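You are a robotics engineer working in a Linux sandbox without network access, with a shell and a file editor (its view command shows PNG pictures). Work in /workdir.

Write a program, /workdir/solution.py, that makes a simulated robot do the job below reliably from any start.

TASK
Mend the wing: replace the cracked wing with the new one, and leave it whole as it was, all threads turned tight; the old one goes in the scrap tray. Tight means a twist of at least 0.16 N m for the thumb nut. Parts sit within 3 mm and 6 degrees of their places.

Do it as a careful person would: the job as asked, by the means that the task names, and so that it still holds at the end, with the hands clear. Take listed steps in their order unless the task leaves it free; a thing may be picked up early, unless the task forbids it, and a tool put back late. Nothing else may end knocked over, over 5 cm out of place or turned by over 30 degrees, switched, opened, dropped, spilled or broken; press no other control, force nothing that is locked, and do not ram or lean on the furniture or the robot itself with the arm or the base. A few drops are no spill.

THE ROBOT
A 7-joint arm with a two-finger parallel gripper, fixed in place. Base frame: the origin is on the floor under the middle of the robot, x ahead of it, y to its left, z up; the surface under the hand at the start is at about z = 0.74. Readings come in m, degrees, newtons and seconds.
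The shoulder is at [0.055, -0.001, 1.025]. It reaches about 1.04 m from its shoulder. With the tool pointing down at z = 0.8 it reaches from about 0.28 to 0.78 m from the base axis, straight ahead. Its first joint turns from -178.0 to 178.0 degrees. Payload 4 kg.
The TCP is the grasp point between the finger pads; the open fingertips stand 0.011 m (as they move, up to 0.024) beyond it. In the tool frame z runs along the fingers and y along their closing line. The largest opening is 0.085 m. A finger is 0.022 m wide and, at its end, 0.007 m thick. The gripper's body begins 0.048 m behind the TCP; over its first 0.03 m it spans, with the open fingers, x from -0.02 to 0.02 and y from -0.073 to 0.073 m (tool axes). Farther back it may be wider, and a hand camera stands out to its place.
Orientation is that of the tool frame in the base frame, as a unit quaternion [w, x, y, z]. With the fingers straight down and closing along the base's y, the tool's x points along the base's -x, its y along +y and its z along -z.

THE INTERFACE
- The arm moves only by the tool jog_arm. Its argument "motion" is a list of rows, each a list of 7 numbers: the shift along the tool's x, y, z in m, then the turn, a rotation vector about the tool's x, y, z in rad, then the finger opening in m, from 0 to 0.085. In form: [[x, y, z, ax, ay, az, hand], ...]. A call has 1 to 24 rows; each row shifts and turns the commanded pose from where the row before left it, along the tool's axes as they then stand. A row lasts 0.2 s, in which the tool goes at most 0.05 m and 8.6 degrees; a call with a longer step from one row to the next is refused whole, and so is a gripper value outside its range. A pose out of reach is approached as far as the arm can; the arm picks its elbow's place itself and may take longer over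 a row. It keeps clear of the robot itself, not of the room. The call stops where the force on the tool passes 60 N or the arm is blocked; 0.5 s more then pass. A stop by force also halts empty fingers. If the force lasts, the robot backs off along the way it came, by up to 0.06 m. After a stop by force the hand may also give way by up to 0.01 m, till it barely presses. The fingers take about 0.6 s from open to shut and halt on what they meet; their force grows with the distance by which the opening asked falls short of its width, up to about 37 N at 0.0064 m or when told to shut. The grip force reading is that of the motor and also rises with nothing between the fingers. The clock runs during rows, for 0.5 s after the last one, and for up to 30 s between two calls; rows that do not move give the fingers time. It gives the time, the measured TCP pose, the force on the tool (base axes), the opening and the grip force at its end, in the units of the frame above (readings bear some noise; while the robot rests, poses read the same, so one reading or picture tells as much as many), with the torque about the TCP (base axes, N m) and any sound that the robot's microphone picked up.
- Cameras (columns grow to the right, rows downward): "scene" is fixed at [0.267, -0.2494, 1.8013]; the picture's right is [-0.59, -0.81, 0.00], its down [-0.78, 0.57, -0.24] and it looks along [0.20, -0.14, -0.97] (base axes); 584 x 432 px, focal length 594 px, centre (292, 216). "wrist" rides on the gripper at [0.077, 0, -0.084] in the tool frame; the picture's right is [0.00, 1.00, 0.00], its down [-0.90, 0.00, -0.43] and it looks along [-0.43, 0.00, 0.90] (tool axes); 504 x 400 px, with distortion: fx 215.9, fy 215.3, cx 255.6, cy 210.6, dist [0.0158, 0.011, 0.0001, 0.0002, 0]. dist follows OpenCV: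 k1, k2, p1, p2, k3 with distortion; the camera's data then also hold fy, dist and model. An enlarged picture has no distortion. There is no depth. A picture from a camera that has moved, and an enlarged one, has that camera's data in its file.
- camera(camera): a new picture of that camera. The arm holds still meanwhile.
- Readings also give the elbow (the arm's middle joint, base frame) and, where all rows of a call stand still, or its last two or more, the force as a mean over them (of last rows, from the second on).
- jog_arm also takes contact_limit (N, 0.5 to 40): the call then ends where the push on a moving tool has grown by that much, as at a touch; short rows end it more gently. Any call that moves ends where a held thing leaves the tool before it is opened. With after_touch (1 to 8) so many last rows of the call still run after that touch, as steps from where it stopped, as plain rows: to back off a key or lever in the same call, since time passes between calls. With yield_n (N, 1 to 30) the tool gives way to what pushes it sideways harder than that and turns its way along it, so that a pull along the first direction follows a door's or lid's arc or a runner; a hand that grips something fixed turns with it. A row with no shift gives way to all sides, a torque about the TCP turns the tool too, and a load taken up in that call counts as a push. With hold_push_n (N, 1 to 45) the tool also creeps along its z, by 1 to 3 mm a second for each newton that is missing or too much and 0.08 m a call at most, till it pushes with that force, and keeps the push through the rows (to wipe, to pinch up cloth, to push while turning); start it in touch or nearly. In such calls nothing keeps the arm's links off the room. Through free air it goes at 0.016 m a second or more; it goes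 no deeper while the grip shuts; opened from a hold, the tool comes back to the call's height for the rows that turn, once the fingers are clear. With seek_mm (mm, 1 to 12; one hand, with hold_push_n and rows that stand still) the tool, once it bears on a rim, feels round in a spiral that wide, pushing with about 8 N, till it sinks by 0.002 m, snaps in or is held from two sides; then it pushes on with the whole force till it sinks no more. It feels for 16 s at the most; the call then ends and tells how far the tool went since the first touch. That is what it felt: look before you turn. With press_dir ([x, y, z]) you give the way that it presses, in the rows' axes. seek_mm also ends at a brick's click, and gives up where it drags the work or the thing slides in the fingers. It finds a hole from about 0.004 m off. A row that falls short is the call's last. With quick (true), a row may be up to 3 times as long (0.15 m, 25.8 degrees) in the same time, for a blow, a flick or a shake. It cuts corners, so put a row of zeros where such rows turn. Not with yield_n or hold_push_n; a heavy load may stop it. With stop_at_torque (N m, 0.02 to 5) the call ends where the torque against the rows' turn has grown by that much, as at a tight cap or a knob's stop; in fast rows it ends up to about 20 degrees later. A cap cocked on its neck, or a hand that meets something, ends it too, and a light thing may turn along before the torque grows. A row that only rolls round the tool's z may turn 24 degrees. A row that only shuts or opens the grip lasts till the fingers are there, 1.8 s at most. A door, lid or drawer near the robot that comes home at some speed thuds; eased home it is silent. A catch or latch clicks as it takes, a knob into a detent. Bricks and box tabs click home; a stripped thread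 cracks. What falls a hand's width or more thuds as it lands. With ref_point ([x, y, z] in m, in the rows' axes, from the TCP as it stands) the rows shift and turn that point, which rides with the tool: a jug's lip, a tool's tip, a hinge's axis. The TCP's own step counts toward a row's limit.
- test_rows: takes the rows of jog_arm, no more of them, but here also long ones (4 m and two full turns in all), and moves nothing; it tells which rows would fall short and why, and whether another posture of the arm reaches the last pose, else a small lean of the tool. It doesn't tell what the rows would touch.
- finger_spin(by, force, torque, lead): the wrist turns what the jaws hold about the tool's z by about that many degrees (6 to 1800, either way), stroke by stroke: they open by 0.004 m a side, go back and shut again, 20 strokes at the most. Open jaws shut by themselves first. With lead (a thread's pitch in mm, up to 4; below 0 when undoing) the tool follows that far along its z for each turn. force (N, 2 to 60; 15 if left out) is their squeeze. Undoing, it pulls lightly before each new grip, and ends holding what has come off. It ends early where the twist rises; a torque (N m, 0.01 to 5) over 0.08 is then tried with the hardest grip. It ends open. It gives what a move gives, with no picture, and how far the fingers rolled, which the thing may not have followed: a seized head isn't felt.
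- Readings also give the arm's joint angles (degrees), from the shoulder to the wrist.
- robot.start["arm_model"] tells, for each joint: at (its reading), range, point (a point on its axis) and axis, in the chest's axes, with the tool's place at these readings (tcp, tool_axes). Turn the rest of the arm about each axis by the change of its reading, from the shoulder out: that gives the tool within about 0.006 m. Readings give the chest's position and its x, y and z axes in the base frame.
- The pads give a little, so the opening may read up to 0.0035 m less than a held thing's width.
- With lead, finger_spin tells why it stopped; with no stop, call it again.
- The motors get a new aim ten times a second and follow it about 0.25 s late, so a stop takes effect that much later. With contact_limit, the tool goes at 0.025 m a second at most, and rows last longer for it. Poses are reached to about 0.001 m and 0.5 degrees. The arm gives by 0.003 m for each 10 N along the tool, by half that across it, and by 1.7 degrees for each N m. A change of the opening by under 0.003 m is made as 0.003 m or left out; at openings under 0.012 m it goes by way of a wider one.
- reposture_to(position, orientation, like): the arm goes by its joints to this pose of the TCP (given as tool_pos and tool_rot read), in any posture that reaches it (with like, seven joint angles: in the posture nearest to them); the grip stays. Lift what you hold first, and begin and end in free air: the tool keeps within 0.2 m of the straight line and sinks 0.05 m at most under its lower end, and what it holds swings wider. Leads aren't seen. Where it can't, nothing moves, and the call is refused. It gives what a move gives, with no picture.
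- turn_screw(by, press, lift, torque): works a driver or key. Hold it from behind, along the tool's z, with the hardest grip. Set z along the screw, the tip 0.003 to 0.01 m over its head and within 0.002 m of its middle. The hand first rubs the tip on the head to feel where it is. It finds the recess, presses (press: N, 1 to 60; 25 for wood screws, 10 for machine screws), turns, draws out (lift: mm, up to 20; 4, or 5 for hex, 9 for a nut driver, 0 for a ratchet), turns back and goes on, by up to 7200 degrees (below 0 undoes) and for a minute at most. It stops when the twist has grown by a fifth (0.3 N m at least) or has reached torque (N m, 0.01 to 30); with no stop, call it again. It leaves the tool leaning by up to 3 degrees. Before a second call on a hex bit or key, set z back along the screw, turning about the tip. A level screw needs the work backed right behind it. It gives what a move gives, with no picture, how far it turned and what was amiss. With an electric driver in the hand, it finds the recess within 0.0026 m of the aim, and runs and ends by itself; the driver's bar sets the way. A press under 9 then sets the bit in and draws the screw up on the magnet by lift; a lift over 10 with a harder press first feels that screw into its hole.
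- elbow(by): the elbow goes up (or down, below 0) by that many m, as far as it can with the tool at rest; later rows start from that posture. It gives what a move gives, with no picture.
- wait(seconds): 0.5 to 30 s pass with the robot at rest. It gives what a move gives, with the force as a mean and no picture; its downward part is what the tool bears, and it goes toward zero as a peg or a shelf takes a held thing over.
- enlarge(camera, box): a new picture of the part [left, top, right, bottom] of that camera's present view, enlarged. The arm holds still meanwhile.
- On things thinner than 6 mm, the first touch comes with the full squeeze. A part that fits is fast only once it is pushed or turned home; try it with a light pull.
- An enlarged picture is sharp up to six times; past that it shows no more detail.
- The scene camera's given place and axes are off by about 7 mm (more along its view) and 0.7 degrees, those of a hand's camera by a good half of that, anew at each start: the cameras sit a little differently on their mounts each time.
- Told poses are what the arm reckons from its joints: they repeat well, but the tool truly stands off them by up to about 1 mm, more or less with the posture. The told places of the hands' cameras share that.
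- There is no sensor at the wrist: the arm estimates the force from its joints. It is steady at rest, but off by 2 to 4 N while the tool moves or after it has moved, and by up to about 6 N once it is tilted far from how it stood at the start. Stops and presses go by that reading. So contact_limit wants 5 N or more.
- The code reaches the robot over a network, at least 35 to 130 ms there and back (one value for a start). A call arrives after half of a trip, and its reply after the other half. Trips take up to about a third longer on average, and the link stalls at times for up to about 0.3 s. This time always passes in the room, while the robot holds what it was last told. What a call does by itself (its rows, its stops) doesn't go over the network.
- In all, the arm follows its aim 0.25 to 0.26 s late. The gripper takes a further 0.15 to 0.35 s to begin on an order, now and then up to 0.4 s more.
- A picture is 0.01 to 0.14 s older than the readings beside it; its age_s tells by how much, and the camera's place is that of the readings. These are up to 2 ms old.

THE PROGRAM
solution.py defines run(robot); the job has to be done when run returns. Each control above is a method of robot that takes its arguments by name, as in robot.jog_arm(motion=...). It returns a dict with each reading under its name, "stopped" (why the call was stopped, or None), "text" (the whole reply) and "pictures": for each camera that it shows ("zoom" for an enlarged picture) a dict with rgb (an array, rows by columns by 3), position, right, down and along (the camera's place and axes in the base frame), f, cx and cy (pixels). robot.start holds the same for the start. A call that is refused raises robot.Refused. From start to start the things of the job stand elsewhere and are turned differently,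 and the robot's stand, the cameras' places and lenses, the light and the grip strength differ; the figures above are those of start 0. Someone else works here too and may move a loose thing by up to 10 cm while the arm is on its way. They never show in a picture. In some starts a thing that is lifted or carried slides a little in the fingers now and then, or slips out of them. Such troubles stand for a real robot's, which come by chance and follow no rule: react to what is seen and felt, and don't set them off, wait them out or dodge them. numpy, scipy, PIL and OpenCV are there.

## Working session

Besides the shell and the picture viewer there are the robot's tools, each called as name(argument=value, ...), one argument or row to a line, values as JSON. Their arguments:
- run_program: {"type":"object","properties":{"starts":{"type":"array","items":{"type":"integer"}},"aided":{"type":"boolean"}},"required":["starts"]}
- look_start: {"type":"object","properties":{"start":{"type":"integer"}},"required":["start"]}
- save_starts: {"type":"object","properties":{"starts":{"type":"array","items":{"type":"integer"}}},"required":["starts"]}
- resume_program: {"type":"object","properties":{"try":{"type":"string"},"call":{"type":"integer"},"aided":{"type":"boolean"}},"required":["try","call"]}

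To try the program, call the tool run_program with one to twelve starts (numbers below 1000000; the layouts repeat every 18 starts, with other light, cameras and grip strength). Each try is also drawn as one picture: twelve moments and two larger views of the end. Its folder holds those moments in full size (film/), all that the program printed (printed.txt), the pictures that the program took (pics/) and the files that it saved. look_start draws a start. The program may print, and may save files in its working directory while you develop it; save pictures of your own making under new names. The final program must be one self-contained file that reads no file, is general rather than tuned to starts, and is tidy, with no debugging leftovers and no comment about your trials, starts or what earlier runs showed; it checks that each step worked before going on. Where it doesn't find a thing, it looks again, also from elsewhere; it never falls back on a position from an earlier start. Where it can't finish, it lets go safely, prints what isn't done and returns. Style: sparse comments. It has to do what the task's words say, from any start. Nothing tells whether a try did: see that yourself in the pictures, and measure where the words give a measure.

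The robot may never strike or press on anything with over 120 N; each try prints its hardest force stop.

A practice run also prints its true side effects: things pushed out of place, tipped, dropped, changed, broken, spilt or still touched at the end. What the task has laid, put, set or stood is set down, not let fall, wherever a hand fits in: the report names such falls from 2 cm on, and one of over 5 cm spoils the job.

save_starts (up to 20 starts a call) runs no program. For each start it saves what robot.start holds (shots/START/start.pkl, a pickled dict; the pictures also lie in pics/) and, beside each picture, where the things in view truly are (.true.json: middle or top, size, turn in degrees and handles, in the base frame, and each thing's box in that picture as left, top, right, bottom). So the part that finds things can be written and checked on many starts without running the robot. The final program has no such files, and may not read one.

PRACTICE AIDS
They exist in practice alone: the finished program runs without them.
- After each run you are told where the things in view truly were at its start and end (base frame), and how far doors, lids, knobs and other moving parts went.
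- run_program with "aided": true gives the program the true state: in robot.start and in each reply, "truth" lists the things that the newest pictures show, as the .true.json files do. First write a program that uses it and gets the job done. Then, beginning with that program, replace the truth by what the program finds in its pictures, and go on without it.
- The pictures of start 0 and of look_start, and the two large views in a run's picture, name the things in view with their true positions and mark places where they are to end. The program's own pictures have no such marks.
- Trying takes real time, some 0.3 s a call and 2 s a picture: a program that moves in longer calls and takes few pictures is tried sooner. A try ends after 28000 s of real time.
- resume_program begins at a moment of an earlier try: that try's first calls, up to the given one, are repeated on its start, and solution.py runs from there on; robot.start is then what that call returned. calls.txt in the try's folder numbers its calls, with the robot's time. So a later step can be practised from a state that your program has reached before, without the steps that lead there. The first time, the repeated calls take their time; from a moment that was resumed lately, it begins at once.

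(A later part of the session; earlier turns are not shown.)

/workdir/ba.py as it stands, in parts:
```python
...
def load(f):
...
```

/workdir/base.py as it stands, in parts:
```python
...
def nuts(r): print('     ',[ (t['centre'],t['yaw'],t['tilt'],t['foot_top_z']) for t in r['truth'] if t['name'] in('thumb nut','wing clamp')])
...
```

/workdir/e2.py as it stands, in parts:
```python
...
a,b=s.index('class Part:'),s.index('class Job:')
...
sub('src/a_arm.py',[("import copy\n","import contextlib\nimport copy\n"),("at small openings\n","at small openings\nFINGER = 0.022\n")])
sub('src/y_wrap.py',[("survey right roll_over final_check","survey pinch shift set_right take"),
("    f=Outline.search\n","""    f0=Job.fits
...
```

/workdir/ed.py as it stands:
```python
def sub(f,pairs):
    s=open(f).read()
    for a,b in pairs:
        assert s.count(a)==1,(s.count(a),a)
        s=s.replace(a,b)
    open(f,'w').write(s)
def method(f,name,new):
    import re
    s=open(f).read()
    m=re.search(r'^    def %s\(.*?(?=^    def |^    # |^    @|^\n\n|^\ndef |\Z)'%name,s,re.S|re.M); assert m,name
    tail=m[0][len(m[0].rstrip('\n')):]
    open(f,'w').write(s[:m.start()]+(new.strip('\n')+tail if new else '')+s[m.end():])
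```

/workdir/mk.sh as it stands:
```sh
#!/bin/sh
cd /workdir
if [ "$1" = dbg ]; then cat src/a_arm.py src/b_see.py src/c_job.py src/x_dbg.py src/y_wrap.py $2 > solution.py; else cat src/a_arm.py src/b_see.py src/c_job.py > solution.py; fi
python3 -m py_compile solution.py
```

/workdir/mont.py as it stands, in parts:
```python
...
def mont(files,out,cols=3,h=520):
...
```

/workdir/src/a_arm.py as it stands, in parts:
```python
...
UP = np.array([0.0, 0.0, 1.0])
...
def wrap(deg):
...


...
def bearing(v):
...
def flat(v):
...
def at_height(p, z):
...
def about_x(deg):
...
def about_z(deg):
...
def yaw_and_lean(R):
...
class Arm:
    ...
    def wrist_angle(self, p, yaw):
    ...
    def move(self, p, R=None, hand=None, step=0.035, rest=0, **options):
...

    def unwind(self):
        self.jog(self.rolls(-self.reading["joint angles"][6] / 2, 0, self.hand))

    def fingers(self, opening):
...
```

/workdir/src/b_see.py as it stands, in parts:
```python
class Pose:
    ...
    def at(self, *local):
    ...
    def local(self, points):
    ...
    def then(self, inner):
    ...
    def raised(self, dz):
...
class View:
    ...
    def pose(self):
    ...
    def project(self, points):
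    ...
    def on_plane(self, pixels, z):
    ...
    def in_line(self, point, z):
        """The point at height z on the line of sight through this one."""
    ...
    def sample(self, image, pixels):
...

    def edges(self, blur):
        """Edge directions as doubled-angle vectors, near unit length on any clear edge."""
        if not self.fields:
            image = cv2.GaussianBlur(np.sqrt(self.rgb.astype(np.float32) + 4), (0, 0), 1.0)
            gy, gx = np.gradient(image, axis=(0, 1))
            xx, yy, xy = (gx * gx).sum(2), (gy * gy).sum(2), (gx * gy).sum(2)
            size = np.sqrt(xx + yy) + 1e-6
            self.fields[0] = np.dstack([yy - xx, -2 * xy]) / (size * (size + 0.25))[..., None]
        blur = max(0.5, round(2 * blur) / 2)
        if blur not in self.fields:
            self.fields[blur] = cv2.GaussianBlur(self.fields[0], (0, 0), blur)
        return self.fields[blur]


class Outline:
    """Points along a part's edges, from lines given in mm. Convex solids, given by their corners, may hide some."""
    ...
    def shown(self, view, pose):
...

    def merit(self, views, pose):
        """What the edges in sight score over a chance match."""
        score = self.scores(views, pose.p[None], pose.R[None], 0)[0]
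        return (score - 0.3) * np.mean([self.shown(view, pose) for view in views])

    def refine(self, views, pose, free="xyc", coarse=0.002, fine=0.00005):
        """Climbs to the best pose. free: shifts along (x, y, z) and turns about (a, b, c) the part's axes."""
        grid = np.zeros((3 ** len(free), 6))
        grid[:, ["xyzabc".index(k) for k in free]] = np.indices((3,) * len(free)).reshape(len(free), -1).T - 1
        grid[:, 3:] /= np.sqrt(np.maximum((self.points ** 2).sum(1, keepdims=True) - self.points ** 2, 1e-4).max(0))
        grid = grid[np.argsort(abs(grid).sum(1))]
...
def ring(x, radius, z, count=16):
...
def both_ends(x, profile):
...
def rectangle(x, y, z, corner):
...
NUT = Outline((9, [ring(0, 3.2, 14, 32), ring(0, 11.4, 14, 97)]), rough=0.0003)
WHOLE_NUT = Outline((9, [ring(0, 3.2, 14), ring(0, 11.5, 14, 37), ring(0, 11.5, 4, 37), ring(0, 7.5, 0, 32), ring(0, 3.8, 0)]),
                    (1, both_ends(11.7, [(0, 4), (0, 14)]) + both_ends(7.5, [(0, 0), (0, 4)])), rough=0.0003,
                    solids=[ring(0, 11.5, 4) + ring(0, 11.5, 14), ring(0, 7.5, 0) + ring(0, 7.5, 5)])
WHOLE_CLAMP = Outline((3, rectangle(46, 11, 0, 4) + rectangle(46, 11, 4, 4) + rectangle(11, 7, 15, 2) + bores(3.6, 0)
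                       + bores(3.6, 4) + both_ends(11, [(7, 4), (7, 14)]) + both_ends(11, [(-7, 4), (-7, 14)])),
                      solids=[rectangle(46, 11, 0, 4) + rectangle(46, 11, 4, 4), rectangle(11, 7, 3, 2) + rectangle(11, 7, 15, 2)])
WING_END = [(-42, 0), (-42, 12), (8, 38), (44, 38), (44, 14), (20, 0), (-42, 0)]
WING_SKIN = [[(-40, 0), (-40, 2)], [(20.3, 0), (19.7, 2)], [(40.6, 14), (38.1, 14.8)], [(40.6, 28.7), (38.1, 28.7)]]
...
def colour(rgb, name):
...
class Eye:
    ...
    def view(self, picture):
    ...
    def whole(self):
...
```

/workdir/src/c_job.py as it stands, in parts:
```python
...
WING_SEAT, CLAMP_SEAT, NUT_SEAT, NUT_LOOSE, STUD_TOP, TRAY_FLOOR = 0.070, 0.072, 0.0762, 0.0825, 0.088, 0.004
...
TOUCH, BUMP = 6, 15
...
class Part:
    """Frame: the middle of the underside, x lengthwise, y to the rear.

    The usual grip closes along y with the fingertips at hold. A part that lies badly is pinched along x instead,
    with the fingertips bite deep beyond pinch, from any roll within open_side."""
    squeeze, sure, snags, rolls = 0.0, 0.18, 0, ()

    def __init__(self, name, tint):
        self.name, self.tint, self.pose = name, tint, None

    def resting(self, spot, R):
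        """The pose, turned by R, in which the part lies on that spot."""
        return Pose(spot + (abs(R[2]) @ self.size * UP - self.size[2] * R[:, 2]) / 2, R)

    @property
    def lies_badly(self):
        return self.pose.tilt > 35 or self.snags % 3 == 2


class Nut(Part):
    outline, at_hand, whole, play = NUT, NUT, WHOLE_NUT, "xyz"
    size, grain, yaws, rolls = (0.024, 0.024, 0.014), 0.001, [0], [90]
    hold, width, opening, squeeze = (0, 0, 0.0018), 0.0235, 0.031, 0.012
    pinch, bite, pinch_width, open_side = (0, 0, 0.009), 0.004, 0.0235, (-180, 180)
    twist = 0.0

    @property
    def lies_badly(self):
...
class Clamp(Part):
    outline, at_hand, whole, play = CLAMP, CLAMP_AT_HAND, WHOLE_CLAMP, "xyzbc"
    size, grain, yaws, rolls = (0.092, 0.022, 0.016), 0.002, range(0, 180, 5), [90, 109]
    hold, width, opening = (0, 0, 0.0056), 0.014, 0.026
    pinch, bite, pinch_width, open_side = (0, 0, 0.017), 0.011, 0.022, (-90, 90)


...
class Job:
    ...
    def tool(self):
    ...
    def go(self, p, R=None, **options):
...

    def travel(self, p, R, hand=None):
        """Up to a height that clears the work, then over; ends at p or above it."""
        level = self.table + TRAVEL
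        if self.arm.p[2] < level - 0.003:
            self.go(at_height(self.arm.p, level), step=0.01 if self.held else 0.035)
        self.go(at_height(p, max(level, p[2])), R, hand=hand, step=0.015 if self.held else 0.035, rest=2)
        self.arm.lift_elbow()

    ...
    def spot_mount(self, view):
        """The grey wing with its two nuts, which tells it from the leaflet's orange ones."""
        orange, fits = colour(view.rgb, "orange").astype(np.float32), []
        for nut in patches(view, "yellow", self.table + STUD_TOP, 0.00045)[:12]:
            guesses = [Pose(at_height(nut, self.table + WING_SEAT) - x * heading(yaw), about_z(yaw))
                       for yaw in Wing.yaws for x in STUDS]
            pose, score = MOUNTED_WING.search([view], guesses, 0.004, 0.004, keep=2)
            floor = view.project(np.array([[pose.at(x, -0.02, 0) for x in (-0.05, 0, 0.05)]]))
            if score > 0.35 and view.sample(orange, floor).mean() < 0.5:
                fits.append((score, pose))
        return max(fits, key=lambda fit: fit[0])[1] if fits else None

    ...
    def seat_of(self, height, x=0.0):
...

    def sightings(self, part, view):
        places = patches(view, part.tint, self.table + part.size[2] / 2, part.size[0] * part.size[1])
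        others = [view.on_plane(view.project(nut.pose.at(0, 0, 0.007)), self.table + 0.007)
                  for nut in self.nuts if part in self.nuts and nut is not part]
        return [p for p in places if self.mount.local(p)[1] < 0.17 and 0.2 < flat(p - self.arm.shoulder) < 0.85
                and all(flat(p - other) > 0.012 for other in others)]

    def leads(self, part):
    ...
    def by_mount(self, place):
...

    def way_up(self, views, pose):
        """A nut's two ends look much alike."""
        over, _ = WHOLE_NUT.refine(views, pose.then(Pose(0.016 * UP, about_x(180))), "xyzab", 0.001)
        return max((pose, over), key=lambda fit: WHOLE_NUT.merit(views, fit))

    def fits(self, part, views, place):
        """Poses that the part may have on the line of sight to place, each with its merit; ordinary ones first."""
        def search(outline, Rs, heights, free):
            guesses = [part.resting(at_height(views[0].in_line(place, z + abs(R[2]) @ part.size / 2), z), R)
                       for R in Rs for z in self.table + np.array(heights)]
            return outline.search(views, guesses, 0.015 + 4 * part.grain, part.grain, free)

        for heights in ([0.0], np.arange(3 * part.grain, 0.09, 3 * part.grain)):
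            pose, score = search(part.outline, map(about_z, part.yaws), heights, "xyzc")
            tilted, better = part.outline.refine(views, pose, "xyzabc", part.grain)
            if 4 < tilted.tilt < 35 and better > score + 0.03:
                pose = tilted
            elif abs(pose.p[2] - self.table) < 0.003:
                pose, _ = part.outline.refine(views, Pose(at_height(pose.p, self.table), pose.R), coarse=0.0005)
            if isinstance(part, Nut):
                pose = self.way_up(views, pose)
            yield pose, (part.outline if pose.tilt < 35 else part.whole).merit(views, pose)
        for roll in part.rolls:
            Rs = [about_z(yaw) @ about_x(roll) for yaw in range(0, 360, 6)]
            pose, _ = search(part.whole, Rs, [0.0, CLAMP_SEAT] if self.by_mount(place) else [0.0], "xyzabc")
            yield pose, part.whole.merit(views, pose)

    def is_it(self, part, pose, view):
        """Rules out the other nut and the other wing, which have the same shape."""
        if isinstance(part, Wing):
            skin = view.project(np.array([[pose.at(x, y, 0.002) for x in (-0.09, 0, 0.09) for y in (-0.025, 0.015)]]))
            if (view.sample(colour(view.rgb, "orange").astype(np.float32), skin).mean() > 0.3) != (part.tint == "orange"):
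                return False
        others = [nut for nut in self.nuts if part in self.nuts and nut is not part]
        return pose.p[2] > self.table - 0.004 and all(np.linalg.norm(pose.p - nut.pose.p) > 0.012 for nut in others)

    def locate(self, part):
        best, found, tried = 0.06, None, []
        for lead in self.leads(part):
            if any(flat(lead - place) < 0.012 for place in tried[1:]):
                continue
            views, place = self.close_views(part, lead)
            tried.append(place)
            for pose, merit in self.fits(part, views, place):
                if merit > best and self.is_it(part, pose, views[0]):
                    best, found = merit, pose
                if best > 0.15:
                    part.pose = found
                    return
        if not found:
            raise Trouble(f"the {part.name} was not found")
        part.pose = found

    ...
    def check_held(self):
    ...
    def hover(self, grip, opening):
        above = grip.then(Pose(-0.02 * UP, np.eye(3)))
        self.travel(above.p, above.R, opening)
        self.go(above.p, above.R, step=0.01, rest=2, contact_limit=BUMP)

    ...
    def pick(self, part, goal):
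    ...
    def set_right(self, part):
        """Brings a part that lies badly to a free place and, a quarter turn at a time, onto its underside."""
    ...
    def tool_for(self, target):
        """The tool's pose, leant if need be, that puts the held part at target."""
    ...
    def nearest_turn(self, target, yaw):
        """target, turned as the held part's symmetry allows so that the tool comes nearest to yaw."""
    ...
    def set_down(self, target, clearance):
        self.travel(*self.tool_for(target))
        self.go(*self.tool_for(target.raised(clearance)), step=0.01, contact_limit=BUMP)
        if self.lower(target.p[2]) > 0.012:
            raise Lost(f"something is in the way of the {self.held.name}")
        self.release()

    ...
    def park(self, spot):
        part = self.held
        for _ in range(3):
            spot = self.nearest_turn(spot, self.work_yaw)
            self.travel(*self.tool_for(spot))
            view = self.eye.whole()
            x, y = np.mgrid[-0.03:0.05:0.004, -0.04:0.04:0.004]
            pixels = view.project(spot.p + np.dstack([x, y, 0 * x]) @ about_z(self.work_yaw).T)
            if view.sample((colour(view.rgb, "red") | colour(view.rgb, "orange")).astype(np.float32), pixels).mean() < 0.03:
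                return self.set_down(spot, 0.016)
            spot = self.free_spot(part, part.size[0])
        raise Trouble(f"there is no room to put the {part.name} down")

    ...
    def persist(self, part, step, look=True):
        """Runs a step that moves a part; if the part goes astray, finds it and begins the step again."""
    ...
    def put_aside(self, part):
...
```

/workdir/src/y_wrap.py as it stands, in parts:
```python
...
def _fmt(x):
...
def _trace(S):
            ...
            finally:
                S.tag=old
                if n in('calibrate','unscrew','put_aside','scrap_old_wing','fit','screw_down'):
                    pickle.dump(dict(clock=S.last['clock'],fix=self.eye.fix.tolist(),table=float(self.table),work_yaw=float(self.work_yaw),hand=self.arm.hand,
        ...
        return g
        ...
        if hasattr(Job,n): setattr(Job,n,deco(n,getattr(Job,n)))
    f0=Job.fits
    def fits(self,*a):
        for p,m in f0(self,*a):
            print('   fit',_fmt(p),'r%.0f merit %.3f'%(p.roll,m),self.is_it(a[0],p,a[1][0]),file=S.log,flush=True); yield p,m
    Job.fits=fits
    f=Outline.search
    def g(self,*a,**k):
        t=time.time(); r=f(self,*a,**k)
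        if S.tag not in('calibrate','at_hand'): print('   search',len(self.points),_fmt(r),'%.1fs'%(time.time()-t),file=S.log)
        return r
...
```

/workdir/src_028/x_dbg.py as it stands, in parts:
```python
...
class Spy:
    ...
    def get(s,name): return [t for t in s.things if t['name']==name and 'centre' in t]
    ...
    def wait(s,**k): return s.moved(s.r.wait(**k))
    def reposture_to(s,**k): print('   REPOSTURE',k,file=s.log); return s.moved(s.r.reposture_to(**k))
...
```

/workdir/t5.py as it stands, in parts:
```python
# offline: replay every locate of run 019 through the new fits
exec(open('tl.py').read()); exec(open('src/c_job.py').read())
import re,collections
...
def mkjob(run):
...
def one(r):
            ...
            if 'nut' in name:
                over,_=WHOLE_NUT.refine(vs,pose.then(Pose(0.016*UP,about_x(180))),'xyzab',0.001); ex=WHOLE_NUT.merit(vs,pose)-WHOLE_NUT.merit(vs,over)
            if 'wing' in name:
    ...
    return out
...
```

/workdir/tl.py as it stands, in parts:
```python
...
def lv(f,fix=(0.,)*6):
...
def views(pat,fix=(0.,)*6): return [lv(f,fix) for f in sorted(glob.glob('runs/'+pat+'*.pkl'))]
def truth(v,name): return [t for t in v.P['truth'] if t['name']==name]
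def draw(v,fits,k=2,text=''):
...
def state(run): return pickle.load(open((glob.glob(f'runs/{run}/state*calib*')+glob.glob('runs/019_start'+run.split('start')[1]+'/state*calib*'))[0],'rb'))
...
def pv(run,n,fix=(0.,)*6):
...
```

```bash
cd /workdir && grep -n "^pinch\|^hover" runs/042_start22/log.txt | head -4 | cut -c1-330; cat > t6.py <<'E'
exec(open('tl.py').read())
import copy
fix=np.array(state('019_start22')['fix']); ims=[]
for pat in ('p00[67]','p01[34]'):
    vs=views('042_start22/'+pat,fix); T=truth(vs[0],'wing clamp')[0]; c=np.array(T['centre'])
    q,s=WHOLE_CLAMP.search(vs,[Pose(c-R@[0,0,.008],R) for r in(108,-108) for R in[about_z(T['yaw'])@about_x(r)]],0.002,0.001,'xyzabc'); print(q.at(0,0,.008),c,q.roll,s,WHOLE_CLAMP.merit(vs,q))
    for v in vs:
        O=copy.copy(WHOLE_CLAMP); O.points=O.points[O.shown(v,q)]; ims.append(draw(v,[(O,q)],2))
ims+=[draw(v,[]) for v in views('042_start22/p01[78]',fix)]
mont(ims,'v/a.png',3,480)
E
python3 t6.py
```

```text
80:pinch 684.1 [0.4122, -0.3742, 0.8906] y-179.9 l4.7 F [1.0, -0.6, 0.5] Mz -0.11 w 0.0301 0.1 J-16,40,48,91,-31,59,-108   | new w[0.3, -0.576, 0.829] y180.0 t0 wing [0.424, -0.38, 0.749] y-90.0 t108 thumb[0.3, -0.327, 0.747] y-1.0 t0 thumb[0.301, -0.408, 0.747] y105.0 t0 crack[0.001, -0.489, 0.763] y179.0 t0
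82:pinch 685.9 [0.4125, -0.374, 0.8902] y-179.9 l4.7 F [0.9, 0.8, -1.0] Mz -0.04 w 0.0301 0.0 J-32,35,21,90,-11,54,-125  {'out of reach, approached as far as the arm can': 'row 1'} | new w[0.3, -0.576, 0.829] y180.0 t0 wing [0.424, -0.38, 0.749] y-90.0 t108 thumb[0.3, -0.327, 0.747] y-1.0 t0 thumb[0.301, -0.408, 0.747] y105.0 t0
83:pinch 691.5 [0.4137, -0.3758, 0.7837] y180.0 l5.7 F [1.6, 1.2, 2.2] Mz -0.05 w 0.0301 0.1 J-33,44,18,97,-14,37,-123 stopped in row 13: the force on the tool changed by as much as was asked; the commanded pose now lies on the row's line, as far along as the tool got  | new w[0.3, -0.576, 0.829] y180.0 t0 wing [0.403, -0.426, 0
131:pinch 774.6 [0.3024, -0.7718, 0.8879] y-121.2 l18.5 F [1.4, 0.0, 1.4] Mz -0.21 w 0.0304 0.0 J-70,72,9,13,-4,77,-50   | new w[0.3, -0.576, 0.829] y180.0 t0 wing [0.403, -0.427, 0.749] y-92.0 t108 thumb[0.3, -0.327, 0.747] y-1.0 t0 thumb[0.301, -0.408, 0.747] y105.0 t0 crack[0.001, -0.489, 0.763] y179.0 t0
[ 0.4244 -0.3799  0.7493] [ 0.424 -0.38   0.749] 108.43248961065589 0.5779939834492808 0.17563185776059212
[ 0.4027 -0.4271  0.7485] [ 0.403 -0.427  0.749] 108.64902161103652 0.5655029050021955 0.1667111263967274
```

View /workdir/v/a.png

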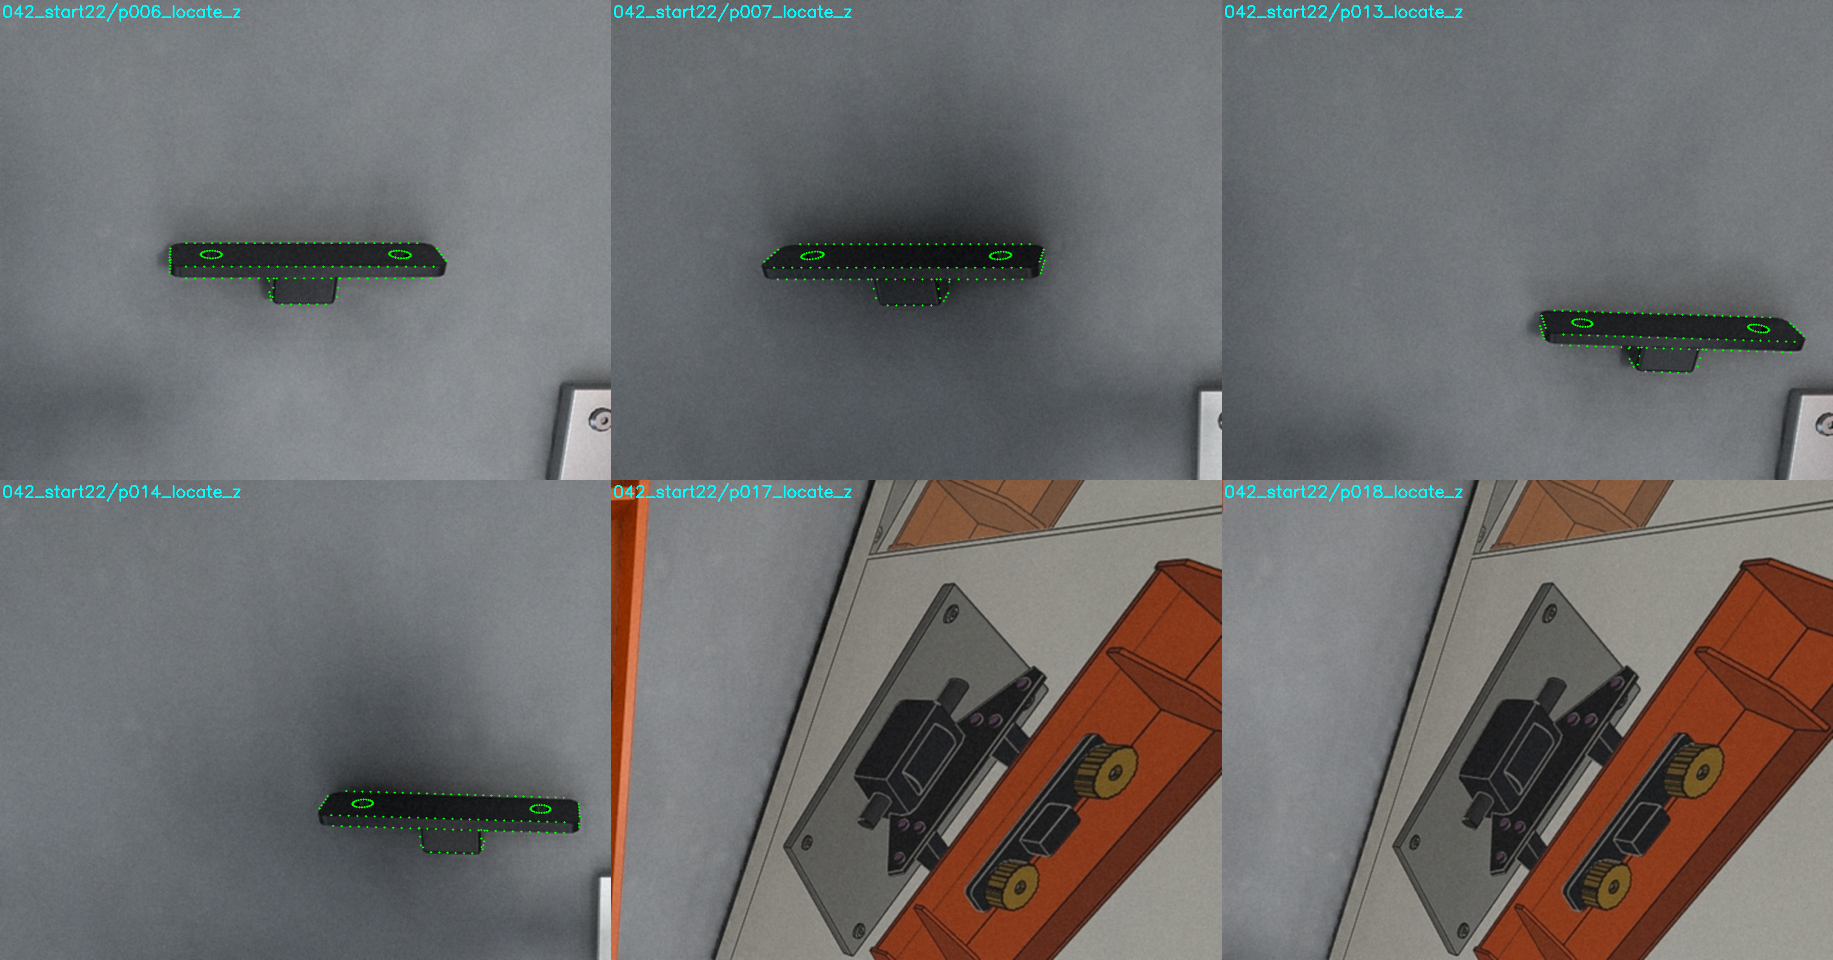

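```bash
cd /workdir && cat > e6.py <<'E'
from ed import *
B,C='src/b_see.py','src/c_job.py'
s=open(B).read(); a,b=s.index('WHOLE_CLAMP ='),s.index('WING_END =')
s=s[:a]+'''WHOLE_CLAMP = Outline((10, rectangle(46, 11, 0, 4) + rectangle(46, 11, 4, 4)), (3, rectangle(11, 7, 15, 2)),
                      (1.5, both_ends(46, [(9, 0), (-9, 0)]) + both_ends(46, [(9, 4), (-9, 4)])
                       + both_ends(11, [(6, 4), (6, 14)]) + both_ends(11, [(-6, 4), (-6, 14)])),
                      solids=[rectangle(46, 11, 0, 4) + rectangle(46, 11, 4, 4), rectangle(11, 7, 3, 2) + rectangle(11, 7, 15, 2)])
'''+s[b:]; open(B,'w').write(s)
method(B,'merit','''
    def merit(self, views, pose):
        """What the edges in sight score over a chance match; lengthwise and crosswise ones must both agree."""
        scores, along = [], abs(self.tangents[:, 0]) > 0.0007
        for chosen in (along, ~along):
            some = copy.copy(self)
            some.points, some.tangents = self.points[chosen], self.tangents[chosen]
            scores.append(some.scores(views, pose.p[None], pose.R[None], 0)[0])
        return (0.8 * min(scores) + 0.2 * max(scores) - 0.28) * np.mean([self.shown(view, pose) for view in views])
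''')
sub(C,[("range(0, 180, 5), [90, 109]","range(0, 180, 5), [108]"),
("""        return [p for p in places if self.mount.local(p)[1] < 0.17 and 0.2 < flat(p - self.arm.shoulder) < 0.85
                and all(flat(p - other) > 0.012 for other in others)]
""","""        places = [p for p in places if self.mount.local(p)[1] < 0.09 + 0.3 * part.size[0]
                  and 0.2 < flat(p - self.arm.shoulder) < 0.88 and all(flat(p - other) > 0.012 for other in others)]
        return sorted(places, key=lambda p: flat(p - part.pose.p)) if part.pose else places
"""),
("view.on_plane(view.project(nut.pose.at(0, 0, 0.007)), self.table + 0.007)\n                  for nut in self.nuts if part in self.nuts and nut is not part]","view.in_line(nut.pose.at(0, 0, 0.007), self.table + 0.007) for nut in self.twins(part)]"),
("""        others = [nut for nut in self.nuts if part in self.nuts and nut is not part]
""",""),("for nut in others)\n","for nut in self.twins(part))\n"),
("    def sightings(","""    def twins(self, part):
        return [nut for nut in self.nuts if part in self.nuts and nut is not part]

    def sightings("""),
("""    def travel(self""","""    def descend(self, p, R):
        \"\"\"Feels for obstacles on the way. The force is noisy, so only a second stop counts.\"\"\"
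        if not self.arm.move(p, R, step=0.01, rest=2, contact_limit=BUMP):
            self.check_held()
            self.go(p, R, step=0.01, rest=2, contact_limit=BUMP)

    def travel(self"""),
("self.go(above.p, above.R, step=0.01, rest=2, contact_limit=BUMP)","self.descend(above.p, above.R)"),
("self.go(*self.tool_for(target.raised(clearance)), step=0.01, contact_limit=BUMP)","self.descend(*self.tool_for(target.raised(clearance)))")])
E
python3 e6.py; ./mk.sh; cat > t7.py <<'E'
exec(open('t5.py').read().split('def one')[0])
def one(a):
    run,f1,f2,cls,name=a; J,fix=mkjob(run); vs=[lv(f,fix) for f in(f1,f2)]; part=cls(name,'x')
    place=vs[0].on_plane(np.array([252,200]),J.table+part.size[2]/2)
    T=[t for t in truth(vs[0],name) if flat(np.array(t['centre'])-place)<0.06]
    if T: place=vs[0].in_line(np.array(T[0]['centre']),J.table+.008)+[.004,-.003,0]
    return '%s %s '%(f1[5:21],T[0]['tilt'] if T else 'absent')+' '.join('| t%.0f m%.2f%s'%(p.tilt,m,' e%.1f'%(1000*np.linalg.norm(p.at(0,0,part.size[2]/2)-T[0]['centre'])) if T else '') for p,m in J.fits(part,vs,place))
A=[]
for run,cls,name in eval(sys.argv[1]):
    F=sorted(glob.glob('runs/%s/*locate_z.pkl'%run)); A+=[(run,a,b,cls,name) for a,b in zip(F[::2],F[1::2])]
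print('\n'.join(Pool(4).map(one,A)))
E
python3 t7.py "[('042_start22',Clamp,'wing clamp'),('035_start18',Nut,'thumb nut')]"; python3 t5.py '019_*'
```

```text
042_start22/p002 0 | t0 m0.35 e0.6 | t0 m0.35 e0.6 | t110 m0.06 e2.3
042_start22/p006 108 | t18 m-0.20 e0.5 | t18 m-0.20 e0.4 | t107 m0.26 e0.3
042_start22/p009 108 | t24 m-0.22 e22.3 | t0 m-0.22 e22.1 | t108 m0.26 e0.3
042_start22/p013 absent | t18 m-0.23 | t22 m-0.22 | t106 m-0.12
042_start22/p017 absent | t0 m-0.16 | t0 m-0.16 | t93 m-0.03
042_start22/p021 absent | t0 m-0.22 | t0 m-0.23 | t119 m0.10
042_start22/p025 absent | t0 m-0.24 | t0 m-0.23 | t122 m0.13
042_start22/p029 absent | t0 m-0.22 | t0 m-0.22 | t93 m-0.13
042_start22/p033 absent | t0 m-0.25 | t0 m-0.25 | t117 m-0.11
042_start22/p037 absent | t0 m-0.23 | t15 m-0.19 | t74 m-0.13
042_start22/p041 absent | t0 m-0.23 | t0 m-0.23 | t121 m0.12
042_start22/p045 absent | t0 m-0.23 | t0 m-0.27 | t121 m0.10
035_start18/p002 0 | t0 m0.21 e0.3 | t0 m0.21 e0.4 | t84 m-0.03 e3.3
035_start18/p006 90 | t26 m-0.09 e22.6 | t0 m-0.11 e6.1 | t90 m0.09 e0.3
035_start18/p010 90 | t0 m-0.12 e6.5 | t0 m-0.11 e6.5 | t92 m0.11 e0.7
035_start18/p017 180 | t177 m0.16 e0.9 | t176 m0.18 e1.0 | t83 m-0.05 e3.0
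035_start18/p021 90 | t164 m-0.06 e6.0 | t173 m-0.05 e20.8 | t90 m0.13 e0.8
035_start18/p025 90 | t0 m-0.13 e11.1 | t34 m-0.04 e14.1 | t89 m0.11 e1.0
035_start18/p032 absent | t0 m-0.27 | t0 m-0.27 | t91 m-0.19
035_start18/p036 90 | t179 m-0.06 e10.2 | t165 m-0.09 e11.1 | t91 m0.12 e0.5
035_start18/p043 0 | t0 m0.26 e0.7 | t0 m0.26 e0.7 | t59 m-0.02 e3.2
scrap tray 37 min [0.   0.45 0.06 0.   1.   0.  ] max [0.   0.52 0.91 0.   1.   0.  ]
cracked wing 25 min [0.   0.22 0.13 0.   1.   0.  ] max [1.   0.42 2.55 0.   1.   0.  ]
new wing 14 min [0.   0.37 0.08 0.   1.   0.95] max [0.   0.48 0.89 0.   1.   1.  ]
clamp 13 min [0.  0.3 0.2 0.  1.  0. ] max [0.   0.4  2.94 0.   1.   0.  ]
nut 25 min [0.   0.21 0.11 0.   1.   0.01] max [0.   0.3  0.78 0.   1.   0.12]
```

```bash
cd /workdir && cat > e7.py <<'E'
from ed import *
B,C='src/b_see.py','src/c_job.py'
sub(B,[("WHOLE_NUT = ","COLLAR = Outline((9, [ring(0, 7.5, 0, 32)]), rough=0.0003)\nWHOLE_NUT = ")])
method(C,'way_up','''
    def way_up(self, views, pose):
        """A nut's two ends look alike but for the collar underneath."""
        over, _ = WHOLE_NUT.refine(views, pose.then(Pose(0.016 * UP, about_x(180))), "xyzab", 0.001)
        return over if COLLAR.merit(views, over) > 0.05 else pose
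''')
sub('t5.py',[("ex=WHOLE_NUT.merit(vs,pose)-WHOLE_NUT.merit(vs,over)","ex=COLLAR.merit(vs,over)")])
E
python3 e7.py; ./mk.sh; python3 t5.py '019_*' | tail -1; cat > t8.py <<'E'
exec(open('t5.py').read().split('def one')[0])
J,fix=mkjob('019_start18'); n=Nut('n','yellow')
for vs,c in [(views('035_start18/p01[78]',fix),None),(views('027_start18/p00[34]',fix),None)]+[([pv('028_start108',k),pv('028_start108',k+2)],[.4616,-.387,.813]) for k in(502,513,522)]:
    c=np.array(c or [t for t in truth(vs[0],'thumb nut') if t['tilt']>90][0]['centre'])
    print(' '.join('| t%.0f m%.2f c%.2f e%.1f'%(p.tilt,m,COLLAR.merit(vs,p),1000*np.linalg.norm(p.at(0,0,.007)-c)) for p,m in J.fits(n,vs,vs[0].in_line(c,.747)+[.003,.003,0])))
E
python3 t8.py
```

```text
nut 25 min [ 0.    0.21  0.11  0.    1.   -0.29] max [ 0.    0.3   0.78  0.    1.   -0.27]
| t177 m0.16 c0.35 e0.9 | t176 m0.14 c0.35 e1.1 | t83 m-0.05 c-0.13 e3.0
| t29 m0.09 c-0.23 e75.5 | t174 m0.19 c0.33 e1.1 | t91 m-0.04 c0.18 e67.2
| t24 m-0.00 c-0.30 e61.2 | t177 m0.14 c0.33 e0.4 | t91 m-0.01 c0.23 e11.3
| t18 m0.06 c-0.23 e73.8 | t178 m0.13 c0.30 e0.7 | t86 m-0.03 c0.19 e19.1
| t16 m0.09 c-0.11 e79.3 | t178 m0.13 c0.30 e0.9 | t89 m-0.02 c0.19 e12.2
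```

```bash
cd /workdir && cat > e8.py <<'E'
from ed import *
B,C='src/b_see.py','src/c_job.py'
method(C,'is_it','''
    def merit(self, part, views, pose):
        """How likely the pose is. The other nut and the other wing have the same shape but do not count."""
        def share(tint):
            inside = pose.at(0, 0, part.size[2] / 8) + 0.75 * part.outline.points[None] @ pose.R.T
            return max(view.share(tint, inside) for view in views)

        if (pose.p[2] < self.table - 0.004 or any(np.linalg.norm(pose.p - nut.pose.p) < 0.012 for nut in self.twins(part))
                or isinstance(part, Wing) and (share("orange") > 0.5) != (part is self.new_wing)):
            return 0.0
        merit = (part.outline if pose.tilt < 35 else part.whole).merit(views, pose)
        return merit - 0.1 * (isinstance(part, Nut) and share("yellow") < 0.15)
''')
sub(C,[("to place, each with its merit; ordinary","to place; ordinary"),
("""            if isinstance(part, Nut):
                pose = self.way_up(views, pose)
            yield pose, (part.outline if pose.tilt < 35 else part.whole).merit(views, pose)
""","""            yield self.way_up(views, pose) if isinstance(part, Nut) else pose
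"""),
("""            pose, _ = search(part.whole, Rs, [0.0, CLAMP_SEAT] if self.by_mount(place) else [0.0], "xyzabc")
            yield pose, part.whole.merit(views, pose)
""","""            yield search(part.whole, Rs, [0.0, CLAMP_SEAT] if self.by_mount(place) else [0.0], "xyzabc")[0]
"""),
("""            for pose, merit in self.fits(part, views, place):
                if merit > best and self.is_it(part, pose, views[0]):
""","""            for pose in self.fits(part, views, place):
                merit = self.merit(part, views, pose)
                if merit > best:
"""),("best, found, tried = 0.06,","best, found, tried = 0.04,"),
("""        orange, fits = colour(view.rgb, "orange").astype(np.float32), []
""","        fits = []\n"),
("""            floor = view.project(np.array([[pose.at(x, -0.02, 0) for x in (-0.05, 0, 0.05)]]))
            if score > 0.35 and view.sample(orange, floor).mean() < 0.5:
""","""            floor = np.array([[pose.at(x, -0.02, 0) for x in (-0.05, 0, 0.05)]])
            if score > 0.35 and view.share("orange", floor) < 0.5:
"""),
("""            pixels = view.project(spot.p + np.dstack([x, y, 0 * x]) @ about_z(self.work_yaw).T)
            if view.sample((colour(view.rgb, "red") | colour(view.rgb, "orange")).astype(np.float32), pixels).mean() < 0.03:
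""","""            below = spot.p + np.dstack([x, y, 0 * x]) @ about_z(self.work_yaw).T
            if view.share("red", below) + view.share("orange", below) < 0.03:
""")])
sub(B,[("    def edges(self","""    def share(self, tint, points):
        return self.sample(colour(self.rgb, tint).astype(np.float32), self.project(points)).mean()

    def edges(self""")])
sub('src/y_wrap.py',[("""    f0=Job.fits
    def fits(self,*a):
        for p,m in f0(self,*a):
            print('   fit',_fmt(p),'r%.0f merit %.3f'%(p.roll,m),self.is_it(a[0],p,a[1][0]),file=S.log,flush=True); yield p,m
    Job.fits=fits
""","""    f0=Job.merit
    def merit(self,part,views,p):
        m=f0(self,part,views,p); print('   fit',_fmt(p),'r%.0f merit %.3f'%(p.roll,m),file=S.log,flush=True); return m
    Job.merit=merit
""")])
E
python3 e8.py; cat > v/m2.py <<'E'

def STAGE(job,stage):
    S=job.robot; rnd=random.Random(os.urandom(8)); part={6:job.new_wing,7:job.clamp,8:job.nuts[0]}[stage]
    name={6:'new wing',7:'wing clamp',8:'thumb nut'}[stage]
    seat={6:job.seat_of(WING_SEAT),7:job.seat_of(CLAMP_SEAT),8:job.seat_of(NUT_LOOSE,0.032)}[stage]
    for i in range(7):
        def step():
            job.set_right(part); job.pick(part,seat)
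        job.persist(part,step)
        t=job.nearest_turn(Pose(at_height(seat.at(rnd.uniform(-.03,.01),rnd.uniform(-.07,0),0),job.table+0.1),seat.R),job.work_yaw)
        job.travel(*job.tool_for(t)); job.held=None; part.pose=job.tool.then(job.grasp); job.arm.fingers(max(0.012,part.width+0.004)); S.wait(seconds=2)
        print('DROP',job.mount.local(part.pose.p).round(3).tolist(),[(job.mount.local(np.array(t['centre'])).round(3).tolist(),t['tilt']) for t in S.get(name) if stage<8 or flat(t['centre']-job.nuts[1].pose.p)>.01])
        job.locate(part); job.put_aside(part) if stage>6 else None
E
python3 ch.py 900 1000 v/m2.py
```

```text
(no output)
```

resume_program(
  try="019_start22",
  call=320,
  aided=true,
)

```text
start 22: the program ran to its end; ended at 825 s after 117 calls; force stops 0; side effects: wg nut on the floor; picture: runs/043_start22/film.png
truly, at the start (base frame, m): new wing middle [0.512, -0.494, 0.759], turned 96.0 degrees; wing clamp middle [0.3, -0.575, 0.82], turned -180.0 degrees; thumb nut middle [0.332, -0.575, 0.823], turned -180.0 degrees; thumb nut middle [0.268, -0.575, 0.823], turned -180.0 degrees; cracked wing middle [0.3, -0.576, 0.829], turned -180.0 degrees; scrap top [0.003, -0.487, 0.744], turned 179.0 degrees; scrap tray middle [0.003, -0.487, 0.758], turned 179.0 degrees; wing leaflet middle [0.265, -0.78, 0.873], turned 168.0 degrees
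truly, at the end (base frame, m): new wing middle [0.3, -0.576, 0.829], turned -180.0 degrees; wing clamp middle [0.3, -0.575, 0.82], turned -180.0 degrees; thumb nut middle [0.3, -0.327, 0.747], turned -1.0 degrees; cracked wing middle [0.001, -0.489, 0.763], turned 179.0 degrees; scrap top [0.003, -0.487, 0.744], turned 179.0 degrees
DROP [0.018, -0.056, 0.125] [([0.14, -0.093, 0.007], 0)]
DROP [0.02, -0.033, 0.124] [([0.021, -0.033, 0.079], 0)]
DROP [0.04, -0.06, 0.124] [([0.851, -0.141, -0.725], 80)]
FAILED stage 8 the first nut was not found
[[([-0.0, -0.248, 0.007], 179, 0), ([1.113, -0.141, -0.728], -179, 90)]]
```

resume_program(
  try="019_start22",
  call=290,
  aided=true,
)

```text
start 22: the program crashed; ended at 972 s after 128 calls; force stops 0; side effects: none; picture: runs/044_start22/film.png
truly, at the start (base frame, m): new wing middle [0.512, -0.494, 0.759], turned 96.0 degrees; wing clamp middle [0.3, -0.575, 0.82], turned -180.0 degrees; thumb nut middle [0.332, -0.575, 0.823], turned -180.0 degrees; thumb nut middle [0.268, -0.575, 0.823], turned -180.0 degrees; cracked wing middle [0.3, -0.576, 0.829], turned -180.0 degrees; scrap top [0.003, -0.487, 0.744], turned 179.0 degrees; scrap tray middle [0.003, -0.487, 0.758], turned 179.0 degrees; wing leaflet middle [0.265, -0.78, 0.873], turned 168.0 degrees
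truly, at the end (base frame, m): new wing middle [0.3, -0.575, 0.829], turned -180.0 degrees; wing clamp middle [0.292, -0.537, 0.82], turned -180.0 degrees; thumb nut middle [0.3, -0.327, 0.747], turned -1.0 degrees; thumb nut middle [0.301, -0.407, 0.747], turned 105.0 degrees; cracked wing middle [0.001, -0.489, 0.763], turned 179.0 degrees; scrap top [0.003, -0.487, 0.744], turned 179.0 degrees
DROP [0.007, -0.025, 0.121] [([0.007, -0.025, 0.08], 0)]
DROP [0.008, -0.038, 0.12] [([0.008, -0.038, 0.08], 0)]
FAILED stage 7 the arm was stopped on its way
Traceback (most recent call last):
  File "solution.py", line 1294, in run
    job.survey(); print([where(p) for p in ([job.nuts[0]] if stage in(1,3,8,9) else [job.clamp] if stage in (4,7) else [job.old_wing,job.new_wing])])
    ~~~~~~~~~~^^
  File "solution.py", line 1234, in g
    r=f(self,*a,**k)
  File "solution.py", line 570, in survey
    self.camera_to(self.mount.at(x, y, 0.49), self.mount.yaw + 90, 20, WIDE)
    ~~~~~~~~~~~~~~^^^^^^^^^^^^^^^^^^^^^^^^^^^^^^^^^^^^^^^^^^^^^^^^^^^^^^^^^^
  File "solution.py", line 567, in camera_to
    self.travel(place - R @ self.eye.in_tool.pose.p, R, None if self.held else hand)
    ~~~~~~~~~~~^^^^^^^^^^^^^^^^^^^^^^^^^^^^^^^^^^^^^^^^^^^^^^^^^^^^^^^^^^^^^^^^^^^^^
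  File "solution.py", line 562, in travel
    self.go(at_height(p, max(level, p[2])), R, hand=hand, step=0.015 if self.held else 0.035, rest=2)
    ~~~~~~~^^^^^^^^^^^^^^^^^^^^^^^^^^^^^^^^^^^^^^^^^^^^^^^^^^^^^^^^^^^^^^^^^^^^^^^^^^^^^^^^^^^^^^^^^^
  File "solution.py", line 549, in go
    raise Lost("the arm was stopped on its way")
<run_path>.Lost: the arm was stopped on its way
```

```bash
cd /workdir && grep -v "^>\|PIC\|search" runs/044_start22/log.txt | tail -24 | cut -d'|' -f1 | cut -c1-260
```

```text
 887.5 [0.2925, -0.537, 0.89] y0.1 l0.2 F [1.1, -1.0, 1.0] Mz -0.03 w 0.0179 0.0 J-74,46,-16,68,12,67,59   
locate 889.1 [0.2202, -0.4965, 0.9182] y0.1 l8.1 F [0.1, 0.4, 0.6] Mz -0.11 w 0.0179 0.0 J-90,36,-21,84,5,60,70   
locate 891.1 [0.22, -0.3882, 0.9186] y0.1 l8.1 F [0.9, -1.2, 0.1] Mz -0.07 w 0.0179 0.0 J-90,24,-23,105,2,50,68   
   fit P([0.2846, -0.493, 0.7436] y0.2 t0.0) r0 merit -0.244
   fit P([0.3022, -0.5012, 0.7694] y-0.6 t13.4) r11 merit -0.096
   fit P([0.3169, -0.5109, 0.7445] y-19.9 t85.3) r85 merit 0.060
survey 915.5 [0.299, -0.3954, 1.1238] y-90.1 l20.0 F [0.9, 0.4, 0.8] Mz -0.26 w 0.0848 0.1 J-56,9,-7,86,15,70,-44   
<  survey ..  
locate 919.5 [0.2194, -0.4872, 0.9181] y-0.2 l8.0 F [0.2, 0.0, 0.6] Mz 0.01 w 0.0848 0.0 J-92,36,-26,86,8,59,67   
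locate 921.5 [0.2192, -0.3789, 0.9182] y-0.2 l8.0 F [1.3, -0.2, 0.4] Mz 0.21 w 0.0848 0.0 J-94,24,-28,106,4,50,65   
   fit P([0.3006, -0.5037, 0.7343] y-1.0 t0.0) r0 merit 0.000
   fit P([0.3021, -0.5009, 0.7697] y179.2 t18.3) r-17 merit -0.139
   fit P([0.3175, -0.5099, 0.7519] y-20.7 t87.1) r87 merit 0.034
locate 942.8 [-0.1852, -0.4572, 0.9185] y-0.2 l8.0 F [1.4, -0.4, 1.0] Mz 0.08 w 0.0848 0.1 J-134,40,-22,77,7,69,114   
locate 944.8 [-0.1851, -0.3493, 0.9185] y-0.2 l7.9 F [0.4, -0.6, 1.2] Mz -0.03 w 0.0848 0.1 J-145,29,-23,96,5,61,122   
   fit P([-0.1171, -0.4851, 0.7367] y89.8 t0.0) r0 merit -0.171
   fit P([-0.1217, -0.487, 0.7871] y89.6 t21.2) r15 merit -0.129
   fit P([-0.0903, -0.5286, 0.748] y170.5 t106.4) r106 merit -0.058
locate 966.7 [0.1278, -0.1199, 0.9205] y-0.2 l7.9 F [0.0, -0.5, 0.1] Mz -0.18 w 0.0848 0.0 J-167,-36,-44,145,-32,71,143  {'out of reach, approached as far as the arm can': 'row 12 (row 12: joint 4 at its end (1 is at the shoulder); short by 0.024 m and 0.0 deg
!  locate Lost('the arm was stopped on its way') 
let_go 967.5 [0.1279, -0.1199, 0.9205] y-0.2 l7.9 F [-0.1, -0.6, 0.2] Mz -0.17 w 0.0848 0.0 J-167,-36,-44,145,-32,71,143   
<  let_go None  
survey 971.5 [0.2998, -0.3881, 1.1208] y-87.9 l19.9 F [1.7, 0.7, 1.0] Mz -0.11 w 0.0848 0.1 J-175,-27,-90,86,-26,74,-4  {'out of reach, approached as far as the arm can': 'row 14 (row 14: joint 1 at its end (1 is at the shoulder); short by 0.007 m and 2.0 degr
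!  survey Lost('the arm was stopped on its way') 
```

```bash
cd /workdir && python3 - <<'E'
import pickle,glob,re,numpy as np
for f in sorted(glob.glob('shots/*/start.pkl'),key=lambda f:int(f.split('/')[1])%18):
    s=pickle.load(open(f,'rb')); j=s['joint angles']
    if abs(j[2])>15 or j[1]<0: print(f.split('/')[1],int(f.split('/')[1])%18,j,s['tool_pos'])
print(len(glob.glob('shots/*/start.pkl')), s['arm_model']['range'])
for r in sorted(glob.glob('runs/019_*')):
    J=np.array([[int(x) for x in m.split(',')] for m in re.findall(r' J([-\d,]+)',open(r+'/log.txt').read())]); print(r[5:],J[3:].min(0),J[3:].max(0))
E
grep -l REPOSTURE runs/*/log.txt | head
```

```text
2 2 [-4.1, 14.3, 36.5, 85.3, -8.5, 83.2, -139.3] [0.4076, -0.2127, 1.0842]
7 7 [16.3, 9.6, 39.7, 93.1, -6.2, 79.6, -155.9] [0.418, -0.106, 1.0719]
8 8 [-16.2, 22.6, 29.3, 78.6, -11.0, 81.5, -134.8] [0.4405, -0.268, 1.0553]
9 9 [-15.5, 26.5, 28.8, 73.1, -12.5, 83.5, -136.8] [0.4742, -0.2658, 1.0535]
100 10 [121.1, -43.5, 80.6, 90.8, 43.1, 95.8, 141.5] [0.4587, -0.0407, 1.0614]
12 12 [-35.2, 23.3, -63.6, 87.0, 20.9, 82.7, 150.9] [0.4562, 0.0576, 1.0661]
13 13 [-23.1, 13.7, 24.2, 76.3, -5.6, 91.1, -133.4] [0.3728, -0.2694, 1.1291]
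14 14 [-3.8, 14.7, -35.9, 77.6, 8.7, 90.4, 148.9] [0.4288, 0.1544, 1.1262]
15 15 [18.6, 12.7, 37.0, 84.0, -7.6, 85.8, -161.7] [0.4532, -0.0675, 1.101]
17 17 [50.1, 32.1, 94.8, 81.9, -32.4, 99.3, -140.2] [0.4597, -0.0265, 1.1164]
19 [[-175.0, 175.0], [-126.0, 126.0], [-175.0, 175.0], [2.0, 145.0], [-175.0, 175.0], [-117.0, 117.0], [-175.0, 175.0]]
019_start18 [-110   -1  -70   56  -23   23 -138] [ -7  59  28 122  68  95 140]
019_start19 [ -44    3  -60   14  -34   24 -131] [ 43  76  40 115  56 106 128]
019_start20 [-101    8  -39   32  -30   23 -129] [ -6  65  35 121  28  96 129]
019_start21 [ -59  -11  -57   59  -40   10 -125] [ 50  49  53 139  60  85 148]
019_start22 [-137    8  -66   44  -22   21 -153] [-27  61  28 125  57  91 123]
019_start23 [ -88   -1  -36   14  -42   16 -136] [ 16  74  49 128  30  96 125]
019_start24 [ -99    6  -40   36  -22   17 -123] [-12  63  29 116  27  98 126]
019_start27 [ -99    1  -49   54  -20   14 -130] [ 11  54  29 134  42  87 124]
019_start28 [ -92   -2  -65   34  -27   18 -133] [-16  63  34 128  61  98 132]
019_start30 [-175  -56 -174   64  -42   21 -140] [ 90  51  56 125  43  82 146]
019_start31 [ -81   11  -56   14  -30   21 -124] [-12  72  45 123  41 105 128]
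019_start35 [  10    6  -57   32  -29   18 -128] [ 86  64  43 116  44  97 132]
```

```bash
cd /workdir && cat > e9.py <<'E'
from ed import *
A,C='src/a_arm.py','src/c_job.py'
sub(A,[("    def unwind(self):",'''    @property
    def twisted(self):
        return abs(self.reading["joint angles"][2]) > 60

    def untwist(self):
        """Back to the posture with the elbow straight up; needs free air all round."""
        like = [bearing(self.pos - self.shoulder), 20, 0, 85, 0, 75, self.wrist_angle(self.pos, yaw_and_lean(self.rot)[0])]
        with contextlib.suppress(self.robot.Refused):
            self.reading = self.robot.reposture_to(position=self.reading["tool_pos"], orientation=self.reading["tool_rot"],
                                                   like=[float(angle) for angle in like])
        self.p, self.R = self.pos, self.rot

    def unwind(self):''')])
E
python3 e9.py; cat > v/extra.py <<'E'

def run(robot):
    S=Spy(robot); job=Job(S); a=job.arm
    def pr(t): print(t,a.reading['clock'],a.reading['joint angles'],a.pos,a.reading.get('stopped'))
    pr('start'); a.unwind(); a.untwist(); pr('untwist'); print(a.reading['text'][-300:] if a.twisted else '')
    j=a.reading['joint angles']
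    try: a.reading=robot.reposture_to(position=a.reading['tool_pos'],orientation=a.reading['tool_rot'],like=[float(wrap(j[0]+170)),-j[1],170,j[3],0,j[5],j[6]])
    except robot.Refused as e: print(e)
    pr('flip'); a.untwist(); pr('untwist')
E
./mk.sh dbg v/extra.py
```

```text
(no output)
```

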